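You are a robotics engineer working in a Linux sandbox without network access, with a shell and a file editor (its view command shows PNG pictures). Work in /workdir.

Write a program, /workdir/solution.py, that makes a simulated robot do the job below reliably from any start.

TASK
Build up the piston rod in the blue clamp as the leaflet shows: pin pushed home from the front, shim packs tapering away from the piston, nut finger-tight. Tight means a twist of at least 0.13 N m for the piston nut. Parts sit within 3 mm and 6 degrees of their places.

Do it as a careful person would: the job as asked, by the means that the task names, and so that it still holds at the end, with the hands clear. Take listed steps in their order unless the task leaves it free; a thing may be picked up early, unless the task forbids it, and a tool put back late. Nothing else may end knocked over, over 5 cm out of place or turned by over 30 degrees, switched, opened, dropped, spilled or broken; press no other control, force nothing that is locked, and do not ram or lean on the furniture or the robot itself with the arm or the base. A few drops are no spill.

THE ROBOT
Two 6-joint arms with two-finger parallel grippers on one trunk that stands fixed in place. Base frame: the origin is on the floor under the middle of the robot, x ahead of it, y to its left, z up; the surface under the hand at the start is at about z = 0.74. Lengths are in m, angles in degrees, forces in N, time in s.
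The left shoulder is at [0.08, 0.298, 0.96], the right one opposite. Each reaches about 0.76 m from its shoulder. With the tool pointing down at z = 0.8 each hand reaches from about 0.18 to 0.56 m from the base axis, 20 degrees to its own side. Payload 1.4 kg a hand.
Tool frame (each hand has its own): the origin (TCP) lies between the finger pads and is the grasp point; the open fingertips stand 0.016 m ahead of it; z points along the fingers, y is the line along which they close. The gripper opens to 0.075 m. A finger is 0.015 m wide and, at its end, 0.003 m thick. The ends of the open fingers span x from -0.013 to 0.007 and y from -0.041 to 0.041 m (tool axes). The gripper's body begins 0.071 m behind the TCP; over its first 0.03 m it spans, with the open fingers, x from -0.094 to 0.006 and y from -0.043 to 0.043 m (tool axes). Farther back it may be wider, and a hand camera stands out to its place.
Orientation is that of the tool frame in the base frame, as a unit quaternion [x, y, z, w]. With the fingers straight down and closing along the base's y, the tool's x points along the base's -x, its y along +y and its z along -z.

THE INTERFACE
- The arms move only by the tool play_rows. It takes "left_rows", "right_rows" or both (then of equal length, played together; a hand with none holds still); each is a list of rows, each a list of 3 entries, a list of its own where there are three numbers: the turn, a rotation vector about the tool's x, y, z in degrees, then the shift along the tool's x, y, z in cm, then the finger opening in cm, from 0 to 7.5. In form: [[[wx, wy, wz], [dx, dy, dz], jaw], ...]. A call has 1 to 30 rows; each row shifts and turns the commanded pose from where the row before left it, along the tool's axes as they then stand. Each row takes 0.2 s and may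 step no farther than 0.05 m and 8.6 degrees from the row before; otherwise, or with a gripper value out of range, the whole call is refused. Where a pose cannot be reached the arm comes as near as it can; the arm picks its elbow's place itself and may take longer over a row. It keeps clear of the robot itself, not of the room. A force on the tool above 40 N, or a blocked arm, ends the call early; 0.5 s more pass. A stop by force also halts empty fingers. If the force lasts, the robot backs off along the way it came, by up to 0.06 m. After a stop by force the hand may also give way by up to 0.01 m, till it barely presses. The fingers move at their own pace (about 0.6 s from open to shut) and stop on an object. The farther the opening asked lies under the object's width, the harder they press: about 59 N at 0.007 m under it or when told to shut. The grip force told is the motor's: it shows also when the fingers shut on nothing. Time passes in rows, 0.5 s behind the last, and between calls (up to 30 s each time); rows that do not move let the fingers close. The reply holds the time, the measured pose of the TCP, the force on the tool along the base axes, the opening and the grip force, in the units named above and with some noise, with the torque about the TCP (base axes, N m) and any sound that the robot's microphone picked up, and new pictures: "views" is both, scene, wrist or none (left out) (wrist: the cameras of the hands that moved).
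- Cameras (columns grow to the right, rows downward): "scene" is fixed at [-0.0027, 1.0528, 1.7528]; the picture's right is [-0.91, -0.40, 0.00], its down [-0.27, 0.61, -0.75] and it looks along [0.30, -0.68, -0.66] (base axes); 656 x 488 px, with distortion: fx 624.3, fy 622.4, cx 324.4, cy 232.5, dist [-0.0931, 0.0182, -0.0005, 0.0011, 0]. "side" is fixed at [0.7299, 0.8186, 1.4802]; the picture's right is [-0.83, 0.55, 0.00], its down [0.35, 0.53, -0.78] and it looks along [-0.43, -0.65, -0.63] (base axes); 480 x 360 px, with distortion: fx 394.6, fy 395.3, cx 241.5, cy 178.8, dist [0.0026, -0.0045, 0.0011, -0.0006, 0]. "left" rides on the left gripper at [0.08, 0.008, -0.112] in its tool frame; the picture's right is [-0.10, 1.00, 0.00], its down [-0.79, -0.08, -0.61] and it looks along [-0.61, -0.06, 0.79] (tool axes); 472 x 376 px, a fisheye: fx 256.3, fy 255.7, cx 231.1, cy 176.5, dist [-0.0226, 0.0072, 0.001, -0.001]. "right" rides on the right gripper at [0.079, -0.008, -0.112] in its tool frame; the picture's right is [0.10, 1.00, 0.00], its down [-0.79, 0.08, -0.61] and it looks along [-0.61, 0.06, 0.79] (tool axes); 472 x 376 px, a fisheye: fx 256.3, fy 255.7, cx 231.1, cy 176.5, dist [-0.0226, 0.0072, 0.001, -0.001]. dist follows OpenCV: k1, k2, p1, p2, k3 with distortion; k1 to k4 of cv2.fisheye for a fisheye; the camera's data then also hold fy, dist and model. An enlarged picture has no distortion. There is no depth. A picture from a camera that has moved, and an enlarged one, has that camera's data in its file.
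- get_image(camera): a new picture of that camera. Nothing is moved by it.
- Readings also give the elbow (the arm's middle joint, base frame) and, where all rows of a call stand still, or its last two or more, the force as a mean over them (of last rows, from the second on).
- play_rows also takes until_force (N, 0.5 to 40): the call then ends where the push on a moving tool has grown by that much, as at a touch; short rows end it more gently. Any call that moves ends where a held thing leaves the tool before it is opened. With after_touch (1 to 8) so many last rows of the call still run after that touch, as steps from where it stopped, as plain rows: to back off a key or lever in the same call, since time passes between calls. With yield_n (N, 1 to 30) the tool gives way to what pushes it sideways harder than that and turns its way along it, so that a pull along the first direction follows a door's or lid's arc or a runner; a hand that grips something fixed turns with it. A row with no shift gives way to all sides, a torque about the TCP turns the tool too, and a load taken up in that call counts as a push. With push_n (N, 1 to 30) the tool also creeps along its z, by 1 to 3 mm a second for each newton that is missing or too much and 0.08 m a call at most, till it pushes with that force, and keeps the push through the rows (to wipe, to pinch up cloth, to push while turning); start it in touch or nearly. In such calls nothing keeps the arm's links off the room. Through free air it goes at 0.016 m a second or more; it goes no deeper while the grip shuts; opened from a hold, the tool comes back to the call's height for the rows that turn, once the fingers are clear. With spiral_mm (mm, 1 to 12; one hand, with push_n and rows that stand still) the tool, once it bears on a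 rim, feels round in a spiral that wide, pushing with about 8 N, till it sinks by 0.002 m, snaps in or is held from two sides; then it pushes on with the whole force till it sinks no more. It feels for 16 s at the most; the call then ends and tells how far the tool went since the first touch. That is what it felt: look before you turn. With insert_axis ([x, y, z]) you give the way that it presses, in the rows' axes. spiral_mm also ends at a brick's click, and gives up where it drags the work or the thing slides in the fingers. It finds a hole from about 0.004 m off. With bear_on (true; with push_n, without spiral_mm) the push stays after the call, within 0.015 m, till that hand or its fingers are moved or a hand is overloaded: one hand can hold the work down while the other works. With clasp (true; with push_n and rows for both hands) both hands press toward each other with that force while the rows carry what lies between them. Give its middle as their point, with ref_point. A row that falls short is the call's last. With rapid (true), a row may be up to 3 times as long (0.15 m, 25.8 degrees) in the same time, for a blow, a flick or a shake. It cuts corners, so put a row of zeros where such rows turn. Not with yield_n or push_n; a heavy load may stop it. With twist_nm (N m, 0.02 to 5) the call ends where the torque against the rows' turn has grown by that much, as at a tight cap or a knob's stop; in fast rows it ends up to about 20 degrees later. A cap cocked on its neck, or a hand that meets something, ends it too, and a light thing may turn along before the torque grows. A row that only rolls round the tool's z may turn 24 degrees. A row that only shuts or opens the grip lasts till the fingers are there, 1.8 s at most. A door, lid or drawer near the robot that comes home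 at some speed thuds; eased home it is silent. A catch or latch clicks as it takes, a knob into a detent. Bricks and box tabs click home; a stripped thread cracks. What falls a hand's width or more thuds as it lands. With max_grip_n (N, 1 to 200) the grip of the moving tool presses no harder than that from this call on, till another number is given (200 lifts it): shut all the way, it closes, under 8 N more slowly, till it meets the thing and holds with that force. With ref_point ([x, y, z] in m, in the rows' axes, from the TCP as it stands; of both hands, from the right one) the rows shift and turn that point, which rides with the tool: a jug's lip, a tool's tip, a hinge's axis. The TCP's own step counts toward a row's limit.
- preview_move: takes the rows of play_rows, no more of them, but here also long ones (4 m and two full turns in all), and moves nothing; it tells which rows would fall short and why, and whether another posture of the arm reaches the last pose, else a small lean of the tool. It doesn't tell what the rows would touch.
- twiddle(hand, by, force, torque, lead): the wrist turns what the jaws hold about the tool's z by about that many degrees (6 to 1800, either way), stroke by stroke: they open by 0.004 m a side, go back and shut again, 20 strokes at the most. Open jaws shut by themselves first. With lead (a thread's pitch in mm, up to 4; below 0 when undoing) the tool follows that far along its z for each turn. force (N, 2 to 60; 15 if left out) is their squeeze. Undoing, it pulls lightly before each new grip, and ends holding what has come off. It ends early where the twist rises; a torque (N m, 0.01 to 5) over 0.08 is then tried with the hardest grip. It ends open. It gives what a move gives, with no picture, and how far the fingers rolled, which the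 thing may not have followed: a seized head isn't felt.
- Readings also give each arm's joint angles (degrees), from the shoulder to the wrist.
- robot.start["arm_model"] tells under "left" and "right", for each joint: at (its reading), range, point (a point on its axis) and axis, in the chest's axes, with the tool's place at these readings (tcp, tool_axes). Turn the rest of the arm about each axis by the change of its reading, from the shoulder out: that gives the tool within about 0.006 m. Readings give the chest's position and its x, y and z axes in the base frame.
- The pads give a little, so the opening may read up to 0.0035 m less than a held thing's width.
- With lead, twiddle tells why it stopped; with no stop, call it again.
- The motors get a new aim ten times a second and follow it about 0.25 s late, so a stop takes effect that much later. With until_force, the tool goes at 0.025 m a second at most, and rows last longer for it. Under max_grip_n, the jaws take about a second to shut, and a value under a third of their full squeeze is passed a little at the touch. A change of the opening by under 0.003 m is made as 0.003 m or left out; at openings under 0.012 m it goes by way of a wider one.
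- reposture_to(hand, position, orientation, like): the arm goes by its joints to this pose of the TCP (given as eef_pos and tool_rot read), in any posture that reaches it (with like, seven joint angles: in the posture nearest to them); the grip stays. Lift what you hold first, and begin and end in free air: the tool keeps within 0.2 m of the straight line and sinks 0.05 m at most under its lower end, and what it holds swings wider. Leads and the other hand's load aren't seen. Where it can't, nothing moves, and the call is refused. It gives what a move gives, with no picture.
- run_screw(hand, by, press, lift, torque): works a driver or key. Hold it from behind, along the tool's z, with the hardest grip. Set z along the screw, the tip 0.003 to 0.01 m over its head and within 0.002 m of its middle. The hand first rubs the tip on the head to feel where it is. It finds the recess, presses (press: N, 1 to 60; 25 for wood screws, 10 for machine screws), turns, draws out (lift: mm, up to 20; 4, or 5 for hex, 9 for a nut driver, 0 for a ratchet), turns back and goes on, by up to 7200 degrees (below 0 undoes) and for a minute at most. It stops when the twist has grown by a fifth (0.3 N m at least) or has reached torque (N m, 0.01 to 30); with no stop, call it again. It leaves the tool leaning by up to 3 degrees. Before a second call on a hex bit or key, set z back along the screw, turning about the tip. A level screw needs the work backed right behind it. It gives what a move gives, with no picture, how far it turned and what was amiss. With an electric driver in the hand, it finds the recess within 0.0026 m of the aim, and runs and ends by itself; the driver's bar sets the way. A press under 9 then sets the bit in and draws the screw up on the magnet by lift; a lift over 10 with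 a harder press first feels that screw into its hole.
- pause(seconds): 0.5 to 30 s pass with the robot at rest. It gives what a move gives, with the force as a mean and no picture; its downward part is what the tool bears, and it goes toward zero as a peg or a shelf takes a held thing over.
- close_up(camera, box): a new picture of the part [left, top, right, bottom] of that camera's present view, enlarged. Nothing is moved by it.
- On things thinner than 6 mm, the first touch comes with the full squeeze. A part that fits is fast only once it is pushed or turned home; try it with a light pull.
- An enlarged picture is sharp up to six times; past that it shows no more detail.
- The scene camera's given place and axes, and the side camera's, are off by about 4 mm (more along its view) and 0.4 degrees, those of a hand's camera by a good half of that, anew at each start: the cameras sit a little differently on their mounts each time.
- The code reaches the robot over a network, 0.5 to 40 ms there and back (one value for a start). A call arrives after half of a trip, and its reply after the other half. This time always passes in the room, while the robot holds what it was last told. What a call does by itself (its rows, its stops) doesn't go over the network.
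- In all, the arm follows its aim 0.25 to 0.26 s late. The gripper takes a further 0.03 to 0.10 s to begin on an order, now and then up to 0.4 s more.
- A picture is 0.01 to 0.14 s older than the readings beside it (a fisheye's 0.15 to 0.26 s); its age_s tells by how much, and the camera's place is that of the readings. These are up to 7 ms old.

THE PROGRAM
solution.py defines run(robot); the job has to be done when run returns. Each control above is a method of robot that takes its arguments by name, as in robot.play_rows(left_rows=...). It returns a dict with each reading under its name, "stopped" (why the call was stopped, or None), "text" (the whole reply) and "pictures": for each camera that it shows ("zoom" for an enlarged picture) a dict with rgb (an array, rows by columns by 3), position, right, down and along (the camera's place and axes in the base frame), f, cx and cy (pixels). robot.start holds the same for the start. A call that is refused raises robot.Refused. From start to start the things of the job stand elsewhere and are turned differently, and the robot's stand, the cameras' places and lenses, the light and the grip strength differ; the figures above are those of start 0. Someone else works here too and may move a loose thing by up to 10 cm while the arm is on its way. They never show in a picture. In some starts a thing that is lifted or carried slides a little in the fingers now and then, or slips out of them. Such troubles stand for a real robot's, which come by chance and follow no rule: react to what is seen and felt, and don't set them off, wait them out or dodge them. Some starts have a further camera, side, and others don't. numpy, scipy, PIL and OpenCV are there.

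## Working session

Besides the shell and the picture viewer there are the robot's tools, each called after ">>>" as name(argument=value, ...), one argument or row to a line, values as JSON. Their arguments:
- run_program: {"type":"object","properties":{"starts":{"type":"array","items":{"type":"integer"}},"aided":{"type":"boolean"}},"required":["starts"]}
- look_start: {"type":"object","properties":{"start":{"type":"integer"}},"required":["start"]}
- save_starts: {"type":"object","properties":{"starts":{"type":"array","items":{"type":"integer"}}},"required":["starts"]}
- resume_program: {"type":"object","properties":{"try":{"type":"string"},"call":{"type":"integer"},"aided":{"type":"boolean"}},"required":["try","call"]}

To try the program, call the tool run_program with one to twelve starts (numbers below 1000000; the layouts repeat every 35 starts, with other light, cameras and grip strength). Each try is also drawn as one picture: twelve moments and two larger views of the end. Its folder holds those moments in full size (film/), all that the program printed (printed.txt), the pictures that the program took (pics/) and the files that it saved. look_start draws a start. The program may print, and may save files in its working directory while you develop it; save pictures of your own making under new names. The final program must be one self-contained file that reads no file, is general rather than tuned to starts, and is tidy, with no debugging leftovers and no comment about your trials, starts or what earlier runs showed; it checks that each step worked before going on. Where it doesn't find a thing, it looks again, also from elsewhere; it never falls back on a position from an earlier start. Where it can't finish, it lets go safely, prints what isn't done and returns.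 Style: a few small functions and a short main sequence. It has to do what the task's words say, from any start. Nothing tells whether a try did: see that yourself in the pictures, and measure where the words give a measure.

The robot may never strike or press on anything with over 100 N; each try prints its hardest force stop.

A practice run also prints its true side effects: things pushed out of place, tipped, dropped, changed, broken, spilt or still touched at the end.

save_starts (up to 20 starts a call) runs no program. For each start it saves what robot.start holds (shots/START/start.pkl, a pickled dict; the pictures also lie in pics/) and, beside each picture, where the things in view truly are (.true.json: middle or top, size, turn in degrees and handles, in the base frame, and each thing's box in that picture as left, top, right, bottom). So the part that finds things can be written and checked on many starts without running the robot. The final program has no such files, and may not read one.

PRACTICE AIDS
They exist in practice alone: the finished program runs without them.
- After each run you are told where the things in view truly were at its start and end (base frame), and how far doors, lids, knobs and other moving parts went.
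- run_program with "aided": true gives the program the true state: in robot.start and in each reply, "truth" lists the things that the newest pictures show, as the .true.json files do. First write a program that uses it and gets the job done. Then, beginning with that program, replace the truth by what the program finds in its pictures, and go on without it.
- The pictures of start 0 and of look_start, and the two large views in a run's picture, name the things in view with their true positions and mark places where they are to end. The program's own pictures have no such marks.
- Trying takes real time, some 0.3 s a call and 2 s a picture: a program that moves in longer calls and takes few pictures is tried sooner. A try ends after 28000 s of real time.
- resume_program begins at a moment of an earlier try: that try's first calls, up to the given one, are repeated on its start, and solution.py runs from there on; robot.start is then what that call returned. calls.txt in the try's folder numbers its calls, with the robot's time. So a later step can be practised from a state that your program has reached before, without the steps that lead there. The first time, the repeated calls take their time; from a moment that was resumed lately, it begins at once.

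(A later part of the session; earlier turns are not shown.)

```bash
cd /workdir/dev/src; cat f_find.py g_bench.py h_take.py
```

```text
# ----------------------------------------------------------------- finding

TILE, CELL = 0.16, 0.0012


def likely_spots(view, part, rest):
    """The spots in a view that look like the top of a part that lies at the height rest, with their likelihoods."""
    z = rest + part.crown[2]
    points = lattice(level(view.target - TILE, z), level(view.target + TILE, z), CELL)
    points = points.reshape(int(np.sqrt(len(points))), -1, 3)
    pixels = view.project(points)
    soft, seen = sample(view.soft, pixels), cv2.erode(sample(view.clear, pixels), np.ones((15, 15)))
    slant, (y, x) = slants(soft, 0.6), np.mgrid[-21:22, -21:22] * CELL + 1e-9
    r = np.hypot(x, y)
    rims = sum(np.exp(-((r - radius) / CELL) ** 2) for radius in part.face)
    face = abs(r - part.face.mean()) < np.ptp(part.face) * 0.4
    if part.ringed:
        edges = sum(cv2.filter2D(slant[..., k], -1, rims * way / r ** 2 / rims.sum()) for k, way in enumerate((x * x - y * y, 2 * x * y)))
    else:
        around = abs(r - 0.023) < 0.002
        edges = 0.8 - cv2.filter2D(1.0 * (unlikeness(soft ** 2 - 4, part.colour) < 2), -1, around / around.sum())
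    score = edges - 0.12 * unlikeness(cv2.filter2D(soft ** 2 - 4, -1, face / face.sum()), part.colour) - 9.0 * (seen == 0)
    peaks = (score == cv2.dilate(score, np.ones((21, 21)))) & (score > 0.25)
    return [(likelihood, level(spot, rest), view) for likelihood, spot in zip(score[peaks], points[peaks])]


def sightings_of(views, part, rest, known):
    """Tries a part's outline at the likeliest spots outside the known solids. Gives rows of score, part and pose."""
    tried, doubt = [], 0.002 + 0.5 * norm(part.crown[:2])
    spots = sorted((spot for view in views for spot in likely_spots(view, part, rest)), key=lambda row: -row[0])
    for likelihood, spot, view in spots:
        if (len(tried) < 9 and sum(norm(spot - other) < 0.03 for other in tried) < 2
                and all(solid.distance(level(spot, TABLE)[None]) > 0.005 for solid in known)):
            tried.append(spot)
            pose, share = locate(view, part.resting, Pose(spot), [0.7, 0.7, 8, doubt, doubt, 0.003], part.all_spins)
            yield share + 0.5 * likelihood - 0.1 * part.off_colour(view, pose), part, pose


def find_parts(views, kinds, known):
    """The poses of those parts that the views show; kinds are pairs of a part and a height at which it may lie."""
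    sightings = sorted((row for kind in kinds for row in sightings_of(views, *kind, known)), key=lambda row: -row[0])
    pegged = [pose.p for _, part, pose in sightings if part.ringed and pose.p[2] > TABLE + 0.016][:12]
    parts, places, best = list(dict(kinds)), [], {}
    for score, part, pose in sightings:
        if part.ringed and pose.p[2] > TABLE + 0.016 and len(pegged) > 6:
            score -= 0.3 * (norm(pose.p - np.median(pegged, 0)) > 0.2)
        place = next((k for k, p in enumerate(places) if norm((pose.p - p)[:2]) < 0.025), len(places))
        places += [pose.p] * (place == len(places))
        best.setdefault((parts.index(part), place), (score, pose))
        #~ DEBUG.append((part.name,score,pose))
    gains = np.zeros((len(parts), len(places)))
    for cell, (score, _) in best.items():
        gains[cell] = max(score - 0.75, 0)
    return {parts[i]: best[i, k][1] for i, k in zip(*linear_sum_assignment(-gains)) if gains[i, k] > 0}


# ------------------------------------------------------------------- bench

class Bench:
    """What is known of the table: the clamp, the loose parts and what is built up."""

    def __init__(self, robot):
        self.arms = [Arm(robot, "left", 1), Arm(robot, "right", -1)]
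        self.rod, self.pin, self.nut = Rod(), Pin(), Nut()
        self.loose = [self.rod, self.pin, *stacked(rings()), self.nut]
        self.clamp, self.stands, self.stack, self.marks = rough_clamp(robot.start["pictures"]), {}, [], {}

    @property
    def plate(self):
        return Solid(self.clamp, TABLE + 0.017, half=(0.05, 0.07))

    def surroundings(self, but=None):
        """The solids beside the work. The leaflet behind it counts as a wall."""
        wall = max([self.clamp.p[0] + 0.18] + [part.pose.p[0] + 0.035 for part in self.loose[:1] if part.pose])
        parts = [solid for part in self.loose if part.pose and part is not but for solid in part.solids()]
        return [self.plate, Solid(Pose([wall + 1, 0, 0]), 1.05, half=(1, 1))] + sum(self.stands.values(), parts)

    def solids(self, but=None):
        return self.surroundings(but) + self.stack + [Solid(self.clamp, TABLE + BLOCK[2], half=BLOCK[:2])]

    def travel(self, arm, goal):
        for other in self.arms:
            if other is not arm:
                other.park(self.solids())
        arm.travel(goal, self.solids(arm.part))

    def park(self):
        for arm in self.arms:
            arm.park(self.solids())

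    def tiles(self, shift):
        """Pictures from above of all the table."""
        for arm, rows in zip(self.arms, ((0.52, 0.3, 0.08), (-0.1, -0.32))):
            arm.jaw = OPEN
            for target in [np.array([x, y, TABLE]) + shift for k, y in enumerate(rows) for x in (0.31, 0.5, 0.68)[::(-1) ** k]]:
                for q in itertools.islice(viewpoints(arm, target), 4):
                    try:
                        arm.travel(arm.pose_at(q), [UNKNOWN] + self.stack[:1])
                    except Trouble:
                        continue
                    #~ TAG[0]='tile'
                    view = arm.look(target, TILE, True)
                    view.hide(self.clamp(turned((46, 60), (40, 237), sides=8)) if self.stack else [])
                    view.target = target
                    yield view
                    break
            arm.park([UNKNOWN] + self.stack[:1])

    def survey(self):
        """Finds the loose parts, looking again from elsewhere while some are missing."""
        self.park()
        views, sought = [], [part for part in self.loose if part is not self.rod]
        for shift in ([0, 0, 0], [-0.07, 0.09, 0]):
            views += self.tiles(shift)
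            kinds = [(part, rest) for part in sought for rest in {part.rest, part.lying if part.astray else part.rest}]
            found = find_parts(views, kinds, [self.plate])
            #~ log('survey',now(),'missing',[p.name for p in sought if p not in found],{p.name:(P.p.round(3).tolist()) for p,P in found.items() if not p.pose or norm(p.pose.p-P.p)>.008})
            for part in sought:
                part.astray = part not in found
            if len(found) == len(sought):
                break
        if any(part.pose and part.raised and norm(part.pose.p - pose.p) > 0.015 for part, pose in found.items()):
            self.stands = {}
        for part in sought:
            part.pose = found.get(part)
            self.stands[part] = part.stand() if part.pose else []
        if self.rod in self.loose:
            self.rod.pose = self.pin.pose and self.pin.pose @ self.pin.socket

    def mark(self, arm, part):
        """Where this arm last found what a part's home is reckoned from."""
        return self.marks.get((arm, part.on_rod), self.clamp @ self.rod.home @ Pose(UP * TIP) if part.on_rod else self.clamp)

    def landmark(self, arm, part, doubt):
        """The same, as the arm's camera sees it now."""
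        guess = self.mark(arm, part)
        point, half, shape = ((UP * -0.026, 0.032, tip_shape(TIP - max(part.depth, 0.012))) if part.on_rod
                              else ([-0.011, 0, 0.045], 0.06, clamp_shape))
        #~ TAG[0]=part.name.replace(' ','')+'_mark'
        view = arm.look(guess(point), half, True)
        pose, share = locate(view, shape, guess, [0.7, 0.7, 1, doubt, doubt, 0.002])
        #~ log(' mark',fmt(guess.inv@pose),round(share,2))
        if share < 0.45:
            return guess
        self.marks[arm, part.on_rod] = Pose(pose.p, self.clamp.R)
        return pose

    def note_fitted(self, part):
        home, top = self.clamp @ self.rod.home, TABLE + self.rod.home.p[2] + TIP
        self.stack.append(Solid(home, top, 0.007) if part is self.rod else
                          Solid(home @ Pose(EX * -0.037), TABLE + 0.057, half=(0.015, 0.011)) if part is self.pin else
                          Solid(home, top - part.depth + part.height, part.radius))
        self.loose.remove(part)


# ------------------------------------------------------------------ taking

SIGHT = np.linspace([0.08, 0, -0.112], GRASP, 16)[1:-3]


def opening(part):
    return min(OPEN, 2 * part.radius + 0.018)


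def merit(arm, tools, solids, jaw):
    """How well the hand can stand in all these poses: the room it has, less for a twisted wrist."""
    postures = [arm.posture(tool) for tool in tools]
    if not all(reachable(q, 2.5) for q in postures):
        return -1
    room = min(arm.clearance(q, solids, jaw, SIGHT) for q in postures)
    return min(room, 0.02) + 0.02 - 1.5e-4 * abs(postures[0][4:]).max() if room > 0.005 else -1


def plan(bench, part):
    """The arm, and its poses for taking a part and for holding it at the start of its way in."""
    best, solids, around, source = (0, None), bench.solids(part), bench.surroundings(part), part.pose(part.hold)
    for (rank, lean), arm in itertools.product(enumerate(part.leans), bench.arms):
        if best[0] > 0.08 - 0.003 * rank:
            break

        def rated(point, headings, offsets, solids):
            tools = [hand_at(point, heading, lean) for heading in headings]
            return [(merit(arm, [tool + way for way in offsets], solids, opening(part)), tool) for tool in tools]

        headings = np.array(part.headings(bearing(source - arm.root)))
        takes = rated(source, headings, [UP * 0, UP * 0.04], solids)
        if max(take[0] for take in takes) < 0:
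            continue
        goal = bench.mark(arm, part) @ part.home + part.way * -part.depth
        target, stops = goal(part.hold), [part.way * -0.02, part.way * min(part.depth, 0.09)]
        if part.on_rod:
            pairs = itertools.product(takes, rated(target, bearing(target - arm.root) + np.arange(-60, 61, 15), stops, around))
        else:
            pairs = zip(takes, rated(target, headings + bearing(goal.R[:, 0]) - bearing(part.pose.R[:, 0]), stops, around))
        for (a, take), (b, put) in pairs:
            if a + b - 0.003 * rank > best[0]:
                best = a + b - 0.003 * rank, (arm, take, put)
    if not best[1]:
        raise Trouble("it lies out of reach")
    return best[1]


def sight(arm, part, doubt):
    """Looks whether a part lies where it is thought to, and notes its exact pose."""
    #~ TAG[0]=part.name.replace(' ','')+'_sight'
    view = arm.look(part.pose(part.middle), max(part.radius, 0.02) + 3 * doubt + 0.003)
    pose, share = locate(view, part.resting, part.pose, [0.7, 0.7, 8, doubt, doubt, min(doubt, 0.003)], part.spins)
    #~ log(' sight',fmt(part.pose.inv@pose),round(share,2),'col %.1f'%part.off_colour(view,pose))
    if share > 0.5:
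        part.pose = pose
    return share > 0.5


def take(bench, arm, part, tool):
    """Takes a part and lifts it, with the hand leaning and heading as in tool."""
    def over_part():
        R = turn(UP * (bearing(part.pose.R[:, 0]) - yaw) * part.keyed) @ tool.R
        return Pose(part.pose(part.hold) - R @ GRASP, R)

    if len(part.spins) == 1:
        part.pose = Pose(part.pose.p, turn(UP * bearing(tool.R[:, 2])))
    yaw, arm.jaw = bearing(part.pose.R[:, 0]), opening(part)
    back = UP * 0.04 if part.height < 0.1 else level(tool.R[:, 2], 0) * -0.035
    bench.travel(arm, tool + back)
    if not sight(arm, part, 0.006):
        raise Trouble("it is no longer where it was")
    arm.settle(over_part() + back / 3, 0.002)
    arm.settle(over_part(), 0.001)
    sight(arm, part, 0.0012)
    arm.settle(over_part(), 0.0007)
    arm.grip(0, part.squeeze)
    #~ show(arm,' grip',over_part())
    if not 0.75 * part.width < arm.width < part.width + 0.003:
        arm.grip(opening(part))
        arm.move(arm.tool + back)
        raise Trouble("the grip missed it")
    held = arm.tool.inv @ part.pose
    arm.part, arm.held, part.astray = part, held + EY * -held(part.hold)[1], True
    arm.glide(arm.tool + UP * part.sunk, 0.005)
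    arm.shift(UP * 0.03)


def look_in_hand(arm):
    """Notes how the part sits in the hand now, since it may have slid."""
    part, held = arm.part, arm.held

    def beside_pads(eye):
        outline = part.squeezed(arm.width)(eye)
        x, y, z = (held(outline[:, :3]) - GRASP).T
        return outline[(abs(y) < arm.width / 2 - 0.0002) | (np.hypot(x, z) > 0.025)]

    #~ TAG[0]=part.name.replace(' ','')+'_hand'
    view = arm.look((arm.tool @ held)(part.middle), max(part.radius, 0.015) + 0.008)
    pose, share = locate(view, beside_pads, arm.tool @ held, [1.5, 1.5, 3, 0.0012, 0.0012, 0.0012])
    if share < 0.75:
        wide = locate(view, beside_pads, arm.tool @ held, [3, 3, 3, 0.004, 0.004, 0.004], range(-20, 21, 5), held.R[1])
        #~ log(' narrow',fmt(held.inv@arm.tool.inv@pose),round(share,2),'wide',fmt(held.inv@arm.tool.inv@wide[0]),round(wide[1],2))
        pose, share = wide if wide[1] > share + 0.12 else (pose, share)
    #~ log(' in hand',fmt(held.inv@arm.tool.inv@pose),round(share,2))
    if share > 0.4:
        arm.held = arm.tool.inv @ pose


def let_go(bench):
    """Puts whatever is held back where it was taken from."""
    for arm in bench.arms:
        part = arm.part
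        if part:
            tool = part.pose @ arm.held.inv
            bench.travel(arm, tool + UP * 0.04)
            enter(arm, tool + UP * part.sunk, UP * -part.sunk)
            arm.release(opening(part))
            arm.back_off()
```

```bash
cd /workdir/dev/src; cat i_fit.py j_nut.py k_main.py; cd ..; cat build.py hooks.py y0.py y1.py
```

```text
# ----------------------------------------------------------------- fitting

def enter(arm, mouth, way):
    """Moves what is held along a way that begins at an edge, feeling about if it catches there.
    mouth is the hand's pose at that edge. Tells whether it got to the end."""
    axis = unit(way)
    arm.settle(mouth + axis * -0.007, 0.001)
    arm.glide(mouth + axis * -0.0015, 0.003)
    #~ show(arm,' hover',mouth)
    left = arm.slide(mouth + way, axis, 0.006 + 0.006 * abs(axis[0]), (0.004, 0.006))
    #~ show(arm,' slid left %.1f'%(left*1e3),mouth)
    return left < 0.002 + 0.1 * norm(way)


def line_up(bench, arm, doubt):
    """Looks at the part in the hand and at where it goes. Gives the hand's pose for their first touch."""
    part = arm.part
    look_in_hand(arm)
    goal = bench.landmark(arm, part, doubt) @ part.home @ Pose(part.way * -part.depth)
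    if part.on_rod:
        goal = Pose(goal.p, turn(UP * bearing((arm.tool @ arm.held).R[:, 0])))
    return goal @ arm.held.inv


def insert(bench, arm):
    """Brings the part in the hand as far along its way as the hand can go. Gives how far that is."""
    part = arm.part
    way = bench.clamp.R @ part.way
    for _ in range(4):
        arm.settle(line_up(bench, arm, 0.004) + way * -0.010, 0.0015)
        mouth = line_up(bench, arm, 0.002)
        if all(enter(arm, mouth + way * start, way * (end - start)) for start, end in part.stages(mouth)):
            return (arm.tool.p - mouth.p) @ way
        arm.glide(arm.tool + way * ((mouth.p - arm.tool.p) @ way - 0.015), 0.01)
    raise Trouble("it caught on its way in")


def shortfall(bench, arm, part, expected=(0,)):
    """How far a part is seen to stand short of its home; infinite if it is not seen there."""
    home = (bench.mark(arm, part) if part.on_rod else bench.landmark(arm, part, 0.003)) @ part.home
    spread = [1, 1, 3, 0.002, 0.002, 0.002] if part.on_rod else [0.5] * 3 + list(0.0004 + 0.003 * abs(part.way))
    #~ TAG[0]=part.name.replace(' ','')+'_seat'
    view = arm.look(home(part.middle - 0.03 * EX * part.way), 0.032 + 0.01 * part.way[0], True)
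    pose, share = max((locate(view, part.fitted, home @ Pose(part.way * -gap), spread, part.spins) for gap in expected),
                      key=lambda found: found[1])
    #~ log(' seat',fmt(home.inv@pose),round(share,2))
    return -home.inv(pose.p) @ part.way if share > 0.38 else np.inf


def inspect(bench, part, expected=(0,)):
    """The same from a better place, and the arm that looked."""
    point = (bench.mark(None, part) @ part.home)(part.middle - 0.03 * EX * part.way)
    for lean, arm, aside in itertools.product((45, 35, 55), sorted(bench.arms, key=lambda arm: norm(point - arm.root)), (0, 25, -25)):
        heading, arm.jaw = bearing(point - arm.root) + aside, OPEN
        tool = hand_at(point + turn(UP * heading) @ [-0.06, 0, 0.05], heading, lean)
        if merit(arm, [tool], bench.solids(), OPEN) > 0:
            bench.travel(arm, tool)
            return shortfall(bench, arm, part, expected), arm
    return np.inf, None


def push_pin(bench, gap):
    """Pushes on the pin's knob with the tips of the shut fingers."""
    for heading, lean, arm in itertools.product((0, 30, 50, 65), (40, 30), sorted(bench.arms, key=lambda arm: norm(bench.clamp.p - arm.root))):
        home = bench.mark(arm, bench.pin) @ bench.pin.home
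        axis, R = home.R[:, 0], home.R @ turn(EY * -15) @ attitude(-heading * arm.side, lean)
        end = Pose(home(EX * -KNOB) - R @ [-0.002, 0, 0.015], R)
        start = end + axis * -(gap + 0.01)
        if merit(arm, [start, start + UP * 0.03, end], bench.surroundings() + bench.stack[:1], 0.001) > 0:
            #~ log(' push',arm.name,heading,lean,arm.posture(start).round())
            arm.jaw = 0
            bench.travel(arm, start + UP * 0.03)
            arm.settle(start, 0.001)
            left = arm.slide(end + axis * 0.002, axis, 0.018)
            #~ show(arm,' pushed left %.1f'%(left*1e3),end)
            return arm.shift(axis * -0.02 + UP * 0.03)


def pin_goes_home(bench):
    """Checks the pin and pushes it while it stands out. Tells whether it is home."""
    for _ in range(4):
        gap = inspect(bench, bench.pin, np.arange(0, 0.04, 0.009))[0]
        #~ log('pin gap %.1f'%(gap*1e3),now())
        if not 0.0012 < gap < PIN_LENGTH:
            break
        push_pin(bench, gap)
    return gap < 0.0025


def is_fitted(bench, part):
    return pin_goes_home(bench) if part is bench.pin else abs(inspect(bench, part)[0]) < 0.005


def fit_part(bench, part):
    """Takes a part to its place and lets go. Tells whether it is seen to sit there."""
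    if not part.pose:
        raise Trouble("it was not found")
    arm, tool, put = plan(bench, part)
    #~ log(' plan',arm.name,'lean %.0f'%np.degrees(np.arccos(-tool.R[2,2])),arm.posture(tool).round(),arm.posture(put).round())
    take(bench, arm, part, tool)
    bench.travel(arm, put + part.way * -0.016 + UP * 0.004)
    #~ trial(bench,arm)
    insert(bench, arm)
    arm.release(opening(part))
    seated = part is not bench.pin and abs(shortfall(bench, arm, part)) < 0.004
    arm.back_off()
    return seated


def install(bench, part):
    """Fits a part; where that fails, looks for it anew and starts over."""
    for attempt in range(4):
        #~ log('==',part.name,attempt,now())
        try:
            if attempt:
                bench.survey()
            if fit_part(bench, part):
                return bench.note_fitted(part)
            why = "it does not sit right"
        except Trouble as trouble:
            why = trouble
            #~ log('TROUBLE',trouble,now())
            let_go(bench)
        if part.pose and part.astray and is_fitted(bench, part):
            return bench.note_fitted(part)
    raise Trouble("%s: %s" % (part.name, why))


# --------------------------------------------------------------------- nut

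PITCH, TIGHT, WIDE, SNUG = 0.00125, 0.27, 0.036, 0.014


class Spanner:
    """Turns the nut on the rod by strokes of a leaning hand about the rod's axis."""

    def __init__(self, bench):
        self.bench, self.nut = bench, bench.nut
        for self.sweep, spare, self.lean, self.arm, aside in itertools.product(
                (120, 60), (10, 6, 3), (45, 50, 55, 60), bench.arms, (0, -4, 4)):
            tip = bench.mark(self.arm, self.nut).p
            self.middle = bearing(tip - self.arm.root) + aside
            if all(reachable(self.arm.posture(hand_at(tip, self.middle + self.sweep * side, self.lean)), spare)
                   for side in (-0.5, 0, 0.5)):
                return
        raise Trouble("the nut is out of reach")

    def approach(self, first):
        """Looks at the nut and sets the open fingers at its flats, heading at first or up to 60 degrees on.
        Gives the point between them and how far the nut stands above its seat."""
        arm, nut = self.arm, self.nut
        seat, arm.jaw = self.bench.mark(arm, nut) @ nut.seat, WIDE
        self.bench.travel(arm, hand_at(seat(UP * 0.038), first - 30, self.lean))
        #~ TAG[0]='nut_on'
        view = arm.look(seat(UP * 0.008), 0.026, True)
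        pose, share = locate(view, nut.shape, seat + UP * 0.003, [1, 1, 8, 0.003, 0.003, 0.003], nut.all_spins)
        #~ log(' nut',fmt(seat.inv@pose),round(share,2),now())
        if share < 0.45:
            raise Trouble("the nut is not seen on the rod")
        centre, heading = pose.p + UP * 0.0102, first - (first - bearing(pose.R[:, 0]) - 30) % 60
        arm.settle(hand_at(centre + UP * 0.012, heading, self.lean), 0.003)
        arm.settle(hand_at(centre, heading, self.lean), 0.0008)
        return centre, pose.p[2] - seat.p[2]

    def run_down(self):
        """Spins the nut on with a light grip till it resists."""
        arm, first, last = self.arm, self.middle + self.sweep / 2, self.middle - self.sweep / 2
        centre, height = self.approach(first)
        trim, lowest = arm.aim.p - arm.read.p, centre[2] - max(height, 0)
        for _ in range(int(2500 / self.sweep)):
            centre[2] = max(centre[2] - PITCH * self.sweep / 360, lowest)
            arm.jaw = SNUG
            stopped = arm.swing(centre + trim, self.lean, last, 15, twist_nm=0.12)
            #~ show(arm,' stroke %s %.2f'%(stopped and stopped[:60],self.twist()),hand_at(centre,last,self.lean))
            if stopped or arm.width > self.nut.width + 0.0006:
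                break
            arm.jaw = WIDE
            arm.swing(centre + trim, self.lean, first)
            miss = centre - arm.tool(GRASP)
            #~ show(arm,' back',hand_at(centre,first,self.lean))
            trim += 0.6 * miss
            if norm(miss) > 0.0025:
                arm.settle(hand_at(centre, first, self.lean), 0.0012)
        self.let_go()

    def twist(self):
        arm = self.arm
        return (arm.torque - np.cross(arm.tool.R @ GRASP, arm.force))[2]

    def tighten(self):
        """Turns the nut in small steps with a hard grip. Tells whether it is tight on its seat."""
        arm, twist = self.arm, 0
        centre, height = self.approach(self.middle + 45)
        arm.grip(0)
        trim, heading = arm.aim.p - arm.read.p, bearing(arm.tool.R[:, 2])
        end = max(heading - 50, self.middle - 50)
        while heading > end and twist < TIGHT and abs(arm.width - self.nut.width) < 0.0018:
            heading -= 4 if twist < 0.1 else 2
            arm.swing(centre + trim, self.lean, heading)
            twist = self.twist()
            #~ log('  tight h %.1f lag %.1f'%(heading,bearing(arm.tool.R[:,2])-heading),'twist %.2f'%twist,arm.torque[2],arm.force,arm.width)
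        self.let_go()
        return twist >= TIGHT and height < 0.004

    def let_go(self):
        self.arm.grip(WIDE)
        self.arm.shift(UP * 0.028)


def screw_nut_down(bench):
    spanner = Spanner(bench)
    #~ log('spanner',spanner.arm.name,spanner.sweep,spanner.lean,now())
    for _ in range(4):
        spanner.run_down()
        if spanner.tighten():
            return
    raise Trouble("the nut is not tight")


# -------------------------------------------------------------------- main

def build(bench):
    bench.arms[1].park([UNKNOWN])
    bench.clamp = measure_arms(bench.arms, bench.clamp)
    bench.survey()
    for part in list(bench.loose):
        #~ if skip(bench,part):continue
        install(bench, part)
        #~ stash(bench,part.name.replace(' ',''))
    screw_nut_down(bench)
    if not pin_goes_home(bench):
        raise Trouble("the pin is not home")


def run(robot):
    #~ robot=Spy(robot)
    bench = Bench(robot)
    for step in (build, let_go, Bench.park):
        try:
            step(bench)
        except (Trouble, robot.Refused) as trouble:
            print("Not done:", trouble, "| still loose:", ", ".join(part.name for part in bench.loose) or "nothing")
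    #~ log('END',now())
import sys,glob,base64,zlib,re
s=''.join(open(f).read() for f in sorted(glob.glob('/workdir/dev/src/*.py')))
if len(sys.argv)>1:
    s=s.replace('#~ ','')+'\n'+open('/workdir/dev/hooks.py').read()
    for a in sys.argv[1:]:
        if a.endswith('.pk'): s+='\nSTATE=%r\n'%base64.b64encode(zlib.compress(open(glob.glob('/workdir/runs/'+a)[0],'rb').read()))
        else: s+='\n'+open('/workdir/dev/'+a).read()
else: s=re.sub(r'(?m)^ *#~ .*\n','',s)
open('/workdir/solution.py','w').write(s.rstrip('\n')+'\n')
compile(s,'solution.py','exec')
import pickle, time
from PIL import Image
np.set_printoptions(precision=4,suppress=True,linewidth=200)
_L=open('log.txt','a'); _N=[0]; TAG=['cal']; SAVE=[True]; DEBUG=[]; _T=[0,time.time(),time.process_time()]; BARE=False
def log(*a): print(*a,file=_L,flush=True)
def now(): return '#%d t=%d real=%d cpu=%d'%(_N[0],_T[0],time.time()-_T[1],time.process_time()-_T[2])
def fmt(P): return str((P.p*1000).round(1))+str(turn_of(P.R).round(1))
def skip(bench,part): return BARE and part.on_rod and part is not bench.nut and (bench.loose.append(bench.loose.pop(bench.loose.index(part))) or True)
def trial(bench,arm): pass
class Spy:
    def __init__(s,r): s._r=r; s.start=r.start; s.Refused=r.Refused; s.last=r.start
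    def __getattr__(s,n):
        f=getattr(s._r,n)
        def call(**k):
            r=f(**k);_N[0]+=1
            if 'left_eef_pos' in r:s.last=r;_T[0]=r['t']
            x=[l[:200] for l in r.get('text','').split('\n') if l and not l.startswith(('left_','right_','chest','t:','left joints','right joints','truth','stopped')) and 'stops so far' not in l]
            if n not in('close_up','get_image','preview_move') and (x or r.get('stopped')): log('  !#%d'%_N[0],n,{a:b for a,b in k.items() if 'rows' not in a},'STOP',r.get('stopped'),x)
            return r
        return call
_look=Arm.look
def _look2(self,point,half,*a,**k):
    v=_look(self,point,half,*a,**k);v.name='%04d_%s'%(_N[0],TAG[0])
    if SAVE[0]:
        pic=dict(v.lens,rgb=cv2.imencode('.jpg',v.rgb,[1,97,cv2.IMWRITE_JPEG_SAMPLING_FACTOR,cv2.IMWRITE_JPEG_SAMPLING_FACTOR_444])[1])
        pickle.dump(dict(pic=pic,cam=(v.pose.p,v.pose.R),tool=(self.tool.p,self.tool.R),w=self.width,point=point,arm=self.name,clear=np.packbits(v.clear),held=self.part and (self.held.p,self.held.R)),open(v.name+'.pkl','wb'))
    return v
Arm.look=_look2
_fit=fit
def fit(view,shape,pose,*a,**k):
    P,share=_fit(view,shape,pose,*a,**k)
    if hasattr(view,'name') and 'tile' not in view.name:
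        d=view.__dict__.setdefault('dots',{});d[getattr(shape,'__qualname__','s')]=(traced(view,shape,P)[1],share)
        im=(255*(view.rgb/255)**.8).astype(np.uint8)
        for i,(px,sh) in enumerate(d.values()):
            c=[(255,0,0),(0,255,0),(255,255,0)][i%3]
            for u in px:cv2.circle(im,(int(u[0]*16),int(u[1]*16)),17,c,-1,shift=4)
            cv2.putText(im,'%.2f'%sh,(5+70*i,460),0,.7,c,2)
        Image.fromarray(im).save(view.name+'.jpg',quality=80)
    return P,share
def show(arm,tag='',goal=None):
    t=arm.tool;r=arm.robot.last
    log(tag,'#%d'%_N[0],*(['err',((t.p-goal.p)*1000).round(1),'rot',turn_of(t.R@goal.R.T).round(1)] if goal else [t.p]),'F',arm.force,'w',arm.width,r[arm.name+'_grasp_force'])
def stash(b,name):
    r=b.arms[0].robot
    def enc(o):
        if isinstance(o,(Pose,Solid,Part,Arm,Bench)):return ('@',type(o).__name__,id(o),{k:enc(v) for k,v in o.__dict__.items() if k not in('robot','lens')})
        if isinstance(o,(list,tuple)):return type(o)(enc(v) for v in o)
        if isinstance(o,dict):return ('%',[(enc(k),enc(v)) for k,v in o.items()])
        return o
    pickle.dump((enc(b),_N[0],[dict(a.lens,rgb=np.zeros(a.lens['rgb'].shape,np.uint8)) for a in b.arms]),open(f'state_{name}.pk','wb'));log('STASH',name,now())
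def revive(robot):
    import base64,zlib
    e,n,L=pickle.loads(zlib.decompress(base64.b64decode(STATE)));_N[0]=n;seen={}
    def dec(o):
        if isinstance(o,tuple) and len(o)==4 and isinstance(o[0],str) and o[0]=='@':
            if o[2] not in seen:
                x=seen[o[2]]=object.__new__(globals()[o[1]]);x.__dict__.update({k:dec(v) for k,v in o[3].items()})
            return seen[o[2]]
        if isinstance(o,tuple) and len(o)==2 and isinstance(o[0],str) and o[0]=='%':return {dec(k):dec(v) for k,v in o[1]}
        if isinstance(o,(list,tuple)):return type(o)(dec(v) for v in o)
        return o
    b=dec(e)
    for a,l in zip(b.arms,L):a.robot=robot;a.lens=l;a.note(robot.start)
    return b
_play=Arm.play;_V=open('verbose.txt','a')
def _play2(self,poses,**o):
    a=self.read.p;c=self.aim.p;r=_play(self,poses,**o)
    print('#%d'%_N[0],self.name[0],TAG[0],'cmd',((poses[-1].p-c)*1e3).round(1),'went',((self.read.p-a)*1e3).round(1),'lead',((self.aim.p-self.read.p)*1e3).round(1),'F',self.force,'w',self.width,self.robot.last[self.name+'_grasp_force'],'T',self.torque,file=_V,flush=True)
    return r
Arm.play=_play2

BARE=True
_build=build
def build(bench):
    global TIGHT
    _build(bench)
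    log('STRIP TEST');TIGHT=.9;s=Spanner(bench);s.tighten();s.tighten()
```

```bash
cd /workdir/dev; cat dv.py feas.py t_r.py truth.py jm.py lg.sh; ls ../runs | tail -40; df -h /workdir | tail -1
```

```text
import glob,pickle,sys,time
from PIL import Image
DEBUG=[]
TAG=['']
def log(*a):pass
def now():return ''
def show(*a):pass
def fmt(P): return str((P.p*1000).round(1))+str(turn_of(P.R).round(1))
exec(''.join(open(f).read() for f in sorted(glob.glob('/workdir/dev/src/*.py'))).replace('#~ ',''))
from mont import mont
np.set_printoptions(precision=4,suppress=True,linewidth=200)
def load(n):
    d=pickle.load(open(n if n.startswith('/') else '/workdir/runs/'+n+'.pkl','rb'))
    if 'pic' in d and d['pic']['rgb'].ndim<3:d['pic']['rgb']=cv2.imdecode(d['pic']['rgb'],1)
    return d
def drawn(view,*pairs):
    im=(255*(view.rgb/255)**.75).astype(np.uint8)
    for k,(shape,pose) in enumerate(pairs):
        for u in traced(view,shape,pose)[1]:cv2.circle(im,(int(u[0]*16),int(u[1]*16)),15,[(255,0,0),(0,255,0),(255,255,0)][k%3],-1,shift=4)
    return im

def view_of(n):
    d=load(n);v=View(d['pic'],Pose(*d['cam']));v.d=d;v.tool=Pose(*d['tool'])
    if 'clear' in d:v.clear=np.unpackbits(d['clear'])[:v.clear.size].reshape(v.clear.shape)
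    return v
def files(run,pat): return sorted(glob.glob(f'/workdir/runs/{run}*/{pat}.pkl'))
def measure(v,shape,pose,w=3):
    pts,px,nn=traced(v,shape,pose);st=np.arange(-w,w+.01,.25)
    e=contrast(v,px[:,None]+st[:,None]*nn[:,None],nn[:,None]*.7);k=e.argmax(1)
    return st[k],e.max(1),px
def multi(views,make,x0,pose0,scale,rigid=False,its=6,w0=8,tilt=.3):
    """fits shape parameters x and one pose per view (or one for all)"""
    x=np.array(x0,float);poses=list(pose0);n=len(x)
    for w in np.geomspace(w0,1.5,its):
        rows=[];rhs=[]
        for i,v in enumerate(views):
            sh=make(x);pts,px,nn=traced(v,sh,poses[i]);g,c,_=measure(v,sh,poses[i],w);wt=np.clip((c-.15)/.5,0,1)/(1+(g/(.5*w))**2)*(abs(g)<w-.3)
            J=np.zeros((len(px),n+6*len(views)))
            for k in range(n):
                y=x.copy();y[k]+=.15;p2,q2,n2=traced(v,make(y),poses[i]);j=np.argmin(norm(px[:,None]-q2[None],axis=-1)+20*(1-abs(nn@n2.T)),1)
                J[:,k]=np.clip(((q2[j]-px)*(n2[j]*np.sign((n2[j]*nn).sum(1))[:,None]+nn)/2).sum(1)/.15,-20,20)
            P=poses[i];mv=[np.cross(a,pts-P.p)*np.pi/180 for a in np.eye(3)]+list(np.eye(3)*.001);o=n+(0 if rigid else 6*i)
            J[:,o:o+6]=np.array([((v.project(pts+1e-3*m)-px)*nn).sum(1)*1e3 for m in mv]).T
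            rows.append(J*wt[:,None]);rhs.append(g*wt)
        A=np.vstack(rows);b=np.concatenate(rhs);D=np.r_[1/np.array(scale,float),np.tile([1/tilt,1/tilt,.1,.05,.05,.05],len(views))]
        d=np.linalg.lstsq(np.vstack([A,np.diag(D)]),np.r_[b,D*np.r_[np.array(x0)-x,np.zeros(6*len(views))]],rcond=None)[0];x=x+d[:n]
        for i in range(len(views)):
            e=d[n+(0 if rigid else 6*i):][:6];poses[i]=Pose(poses[i].p+e[3:]*.001,turn(e[:3])@poses[i].R)
    return x,poses,np.sqrt(np.mean((b-A@d)**2))
def bench_of(pat):
    e,n,L=pickle.load(open(glob.glob('/workdir/runs/'+pat)[0],'rb'));seen={}
    def dec(o):
        if isinstance(o,tuple) and len(o)==4 and isinstance(o[0],str) and o[0]=='@':
            if o[2] not in seen:
                x=seen[o[2]]=object.__new__(globals()[o[1]]);x.__dict__.update({k:dec(v) for k,v in o[3].items()})
            return seen[o[2]]
        if isinstance(o,tuple) and len(o)==2 and isinstance(o[0],str) and o[0]=='%':return {dec(k):dec(v) for k,v in o[1]}
        if isinstance(o,(list,tuple)):return type(o)(dec(v) for v in o)
        return o
    b=dec(e)
    for a,l in zip(b.arms,L):a.lens=l
    return b
from t_tiles import *
import json
C=json.load(open('clamps.json'))
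class R: pass
def layout(s):
    r=R();r.start=start(s);b=Bench(r);P=places(s);P['nut washer']=P['small black washer']
    P['rod']=P['pin']@Pin.socket
    b.loose.remove(b.nut)
    for p in b.loose:p.pose=P[p.name];b.stands[p]=p.stand()
    return b
if __name__=='__main__':
  for s in map(int,sys.argv[1:]):
    b=layout(s);out=[];t=time.time()
    for p in list(b.loose):
        try:
            a,tk,put=plan(b,p);lean=round(np.degrees(np.arccos(-tk.R[2,2])));out.append(a.name[0]+('%d'%lean if lean!=45 else ''))
        except Trouble:out.append('%s:NONE(%.2f,%.2f)'%(p.name,*p.pose.p[:2]))
        b.note_fitted(p)
    S=Spanner(b)
    print(s,b.clamp.p[:2],' '.join(out),'|',S.arm.name,S.sweep,S.lean,'t %.0f'%(time.time()-t),flush=True)
from dv import *
for s in (15,20):
    b=bench_of(f'032_start{s}/state_rod.pk');p=b.pin;arm,tool,put=plan(b,p)
    arm.read=arm.as_read(tool+UP*.036);arm.part=p;arm.held=tool.inv@p.pose;arm.jaw=0;arm.width=.0204
    g=arm.posture(put+p.way*-.016+UP*.004);S=b.solids(p)+[TOP];q=arm.joints
    print(q.round(),g.round(),arm.clearance(q,S),arm.clearance(g,S))
    for h in (0,.83,.88,.95,1.03):
        way=[q,arm.lifted(q,h,1),arm.lifted(g,h,1),g]
        print(h,[[int(arm.clearance(x,S)*1e3) for x in between(a,c,5)] for a,c in zip(way,way[1:])])
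    gl=arm.lifted(g,.88,1);print([ (k,int(1e3*arm.clearance(gl,[x]))) for k,x in enumerate(S) if arm.clearance(gl,[x])<.03],len(S))
import json,glob,pickle
def truth(s):
    T={}
    for f in glob.glob(f'/workdir/shots/{s}/pics/*.true.json'):
        for t in json.load(open(f))['things']: T[(t['name'],tuple(t['centre']))]=t
    return list(T.values())
def start(s): return pickle.load(open(f'/workdir/shots/{s}/start.pkl','rb'))
# python3 jm.py out cols scale run pattern...   (montage of fit overlays, upright)
from dv import *
fs=sorted({f for p in sys.argv[5:] for f in glob.glob(f'/workdir/runs/{sys.argv[4]}*/{p}.pkl')})
ims=[]
for f in fs:
    j=f[:-4]+'.jpg'
    im=np.array(Image.open(j)) if glob.glob(j) else (255*(load(f)['pic']['rgb']/255)**.8).astype(np.uint8)
    im=im[::-1,::-1].copy();im[:34,-210:]=im[:34,-210:][::-1,::-1].copy();cv2.putText(im,f.split('/')[-1][:-4],(4,462),0,.8,(255,0,255),2);ims.append(im)
mont(ims,'/workdir/tmp/'+sys.argv[1],int(sys.argv[2]),float(sys.argv[3]))
cat /workdir/runs/$1*/log.txt | sed -e 's/ t [0-9.]* p \[[^]]*\]//' -e 's/ rot .* w / w /' -e 's/  */ /g' | cut -c1-${2:-110}
015_start0
016_start0
017_start0
018_start0
019_start0
020_start0
021_start0
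022_start0
023_start0
024_start0
025_start0
026_start0
027_start0
028_start14
028_start16
028_start2
028_start20
028_start21
028_start30
028_start5
029_start10
029_start21
029_start3
029_start4
029_start6
029_start7
029_start8
029_start9
030_start0
031_start0
032_start10
032_start15
032_start20
032_start22
032_start4
032_start6
032_start7
032_start9
033_start0
034_start0
/dev/vda        252G  3.1G   79G   4% /
```

View /workdir/start0/pics/000_scene.png

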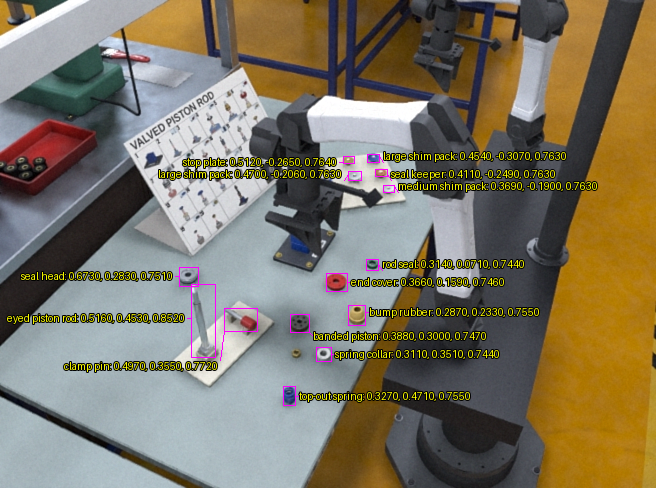

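```bash
cd /workdir/dev; cp -r src src_034; time python3 t_r.py; cat t_tiles.py; cat clamps.json | head -c 1200
```

```text
[  2.  13. 129.  19.  -2.   6.] [-49.  12. 133.  22.  14. -48.] 0.02940843415308214 0.012833314840456356
0 [[29], [27, 24, 21, 20, 18, 28, 15, -2, -1, 0, 12], [12]]
0.83 [[39], [39, 36, 35, 35, 35, 32, 15, -2, 0, 10, 15], [14, 12]]
0.88 [[48, 68, 86], [86, 86, 83, 65, 47, 32, 15, -1, 0, 15, 30], [28, 23, 13, 12]]
0.95 [[46, 64, 80, 91, 92, 94, 90], [89, 86, 83, 77, 56, 45, 31, 28, 21, 18, 30], [26, 24, 23, 23, 23, 20, 12, 12]]
1.03 [[48, 67, 81, 78, 77, 77, 80, 85, 91, 99], [102, 108, 111, 93, 77, 64, 55, 36, 33, 33, 34], [24, 20, 19, 18, 18, 15, 16, 19, 21, 9, 12]]
[] 43
[ -3.  31. 102.  28.   2.  -7.] [-47.  16. 129.  22.  14. -45.] 0.02031930314886954 0.014415761634149503
0 [[20], [27, 40, 33, 14, -5, -7, -9, -10, 14], [14]]
0.83 [[20], [34, 46, 42, 14, -4, -7, -5, 5, 14], [14, 14]]
0.88 [[19, 19, 20], [35, 52, 42, 20, 8, -2, -2, 5, 29], [27, 22, 12, 14]]
0.95 [[16, 14, 13, 13, 16, 20], [35, 52, 53, 39, 23, 10, 14, 6, 29], [25, 23, 22, 23, 24, 10, 14]]
1.03 [[13, 7, 3, 0, 0, 0, 2, 7, 12, 20], [35, 52, 71, 57, 40, 32, 33, 35, 34], [23, 20, 19, 18, 18, 14, 15, 18, 21, 8, 14]]
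[(38, 29)] 41
from dv import *
from truth import *
N={'bump washer':'bump washer','bump rubber':'bump rubber','end cover':'end cover','seal head':'seal head','rod seal':'rod seal','seal keeper':'seal keeper','spring':'top-out spring','spring collar':'spring collar','stop plate':'stop plate','small blue shims':'small shim pack','piston':'banded piston','medium silver shims':'medium shim pack','rod':'eyed piston rod','pin':'clamp pin'}
def places(s):
    T=truth(s%35);tr=lambda n:[t for t in T if t['name']==n][0]
    P={k:Pose(level(tr(v)['centre'],tr(v)['foot_top_z'][0]),turn(UP*(tr(v)['yaw']+90))) for k,v in N.items()}
    P['pin']=P['pin']@Pose([-.009,0,.011])
    o=P['bump washer'].p;u=(P['medium silver shims'].p-o)/2;w=P['small blue shims'].p-o
    for k,(i,j) in {'small black washer':(1,0),'large silver shims':(1,1),'small silver shims':(0,2),'large blue shims':(2,2)}.items():P[k]=Pose(o+u*i+w*j)
    return P
def tiles_of(d):
    V=[]
    for f in sorted(glob.glob(f'/workdir/runs/{d}/*_tile.pkl')):
        v=view_of(f);fg=FINGER[FINGER[:,2]>-.05]+EY*v.d['w']/2
        for c in (fg,fg*[1,-1,1]):v.hide(v.tool(c))
        v.target=v.d['point'];v.arm=v.d['arm'];v.name=f.split('/')[-1][:3];V.append(v)
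    return V
SETS=[(f'028_start{s}',s) for s in (5,21,30,2,14,16,20)]+[('010_start0',0)]
if __name__=='__main__':
    out=[]
    for d,s in SETS:
        V=tiles_of(d);P=places(s)
        tab={a:np.median(np.vstack([v.rgb[::8,::8].reshape(-1,3) for v in V if v.arm==a]),0) for a in('left','right')};print(s,tab)
        for part in rings():
            for v in V:
                g=Pose(P[part.name].p)
                if norm((g.p-v.target)[:2])>.15 or not v.inside(v.project(g(circle(UP*0,part.radius+.01)[:,:3]))).all():continue
                t=time.time();pose,sh=locate(v,part.shape,g,[.7,.7,8,.008,.008,.003],part.spins);t=time.time()-t
                r={'bump rubber':.0097,'spring':.0098,'seal head':.017}.get(part.name,(part.radius+(.008 if part.name in('bump washer','end cover','rod seal','seal keeper','spring collar') else .0055))/2)
                c=v.colours(pose(circle(UP*part.height,r)[:,:3]))
                out.append((s,part.name,v.name,sh,pose.p,pose.p-g.p,c.mean(0),tab[v.arm],t))
    pickle.dump(out,open('/workdir/tmp/cols.pk','wb'))
    for part in rings():
        o=[x for x in out if x[1]==part.name];sh=np.array([x[3] for x in o]);g=[x for x in o if x[3]>.6]
        c=np.sqrt(np.array([x[6] for x in g])+4)/np.sqrt(np.array([x[7] for x in g])+4);raw=np.log(np.array([x[6] for x in g])+10);rel=raw-np.log(np.array([x[7] for x in g])+10)
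        f=lambda l:np.c_[l.mean(1),l[:,0]-l[:,1],l[:,2]-l[:,1]]
        print('%-20s'%part.name,len(o),'share',np.percentile(sh,[0,20,50]).round(2),'rgb',np.median([x[6] for x in g],0).round(),'rel',f(rel).mean(0).round(2),f(rel).std(0).round(2),'raw sd',f(raw).std(0).round(2),'t %.2f'%np.mean([x[8] for x in o]))
{"0": [0.47962672811059903, 0.108889400921659], "1": [0.42321216126900196, -0.06313813615333772], "2": [0.5224472769409038, 0.1131633835457706], "3": [0.4776878612716763, 0.03354142581888253], "4": [0.43214667580534616, -0.028610006854009606], "5": [0.4375101763907734, -0.017165535956580713], "6": [0.3851036315323295, 0.03169884853852967], "7": [0.4252372413793103, 0.08515724137931036], "8": [0.4865916083916084, -0.02815524475524478], "9": [0.43523404255319154, 0.03231260229132571], "10": [0.574843277645187, 0.029260143198090727], "11": [0.46321358490566034, -0.019257358490566034], "12": [0.43302317880794705, -0.020718543046357618], "13": [0.42833089579524686, 0.079709323583181], "14": [0.533322463768116, 0.011858695652173956], "15": [0.37906322229775663, 0.08767233174711087], "16": [0.5295089477451682, 0.08193271295633503], "17": [0.4738839738941262, 0.12745322697606964], "18": [0.4300571428571429, 0.01608067226890758], "19": [0.3778477157360406, 0.1262617033276932], "20": [0.37302569169960476, 0.07655928853754945], "21": [0.5102334217506631, -0.011685676392572897], "22": [0.43142709867452134, -0.07830927835051543], "23": [0.4376896877956481, 0.030340586565752115], "24": [0.491601
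real	0m1.699s
user	0m1.639s
sys	0m0.090s
```

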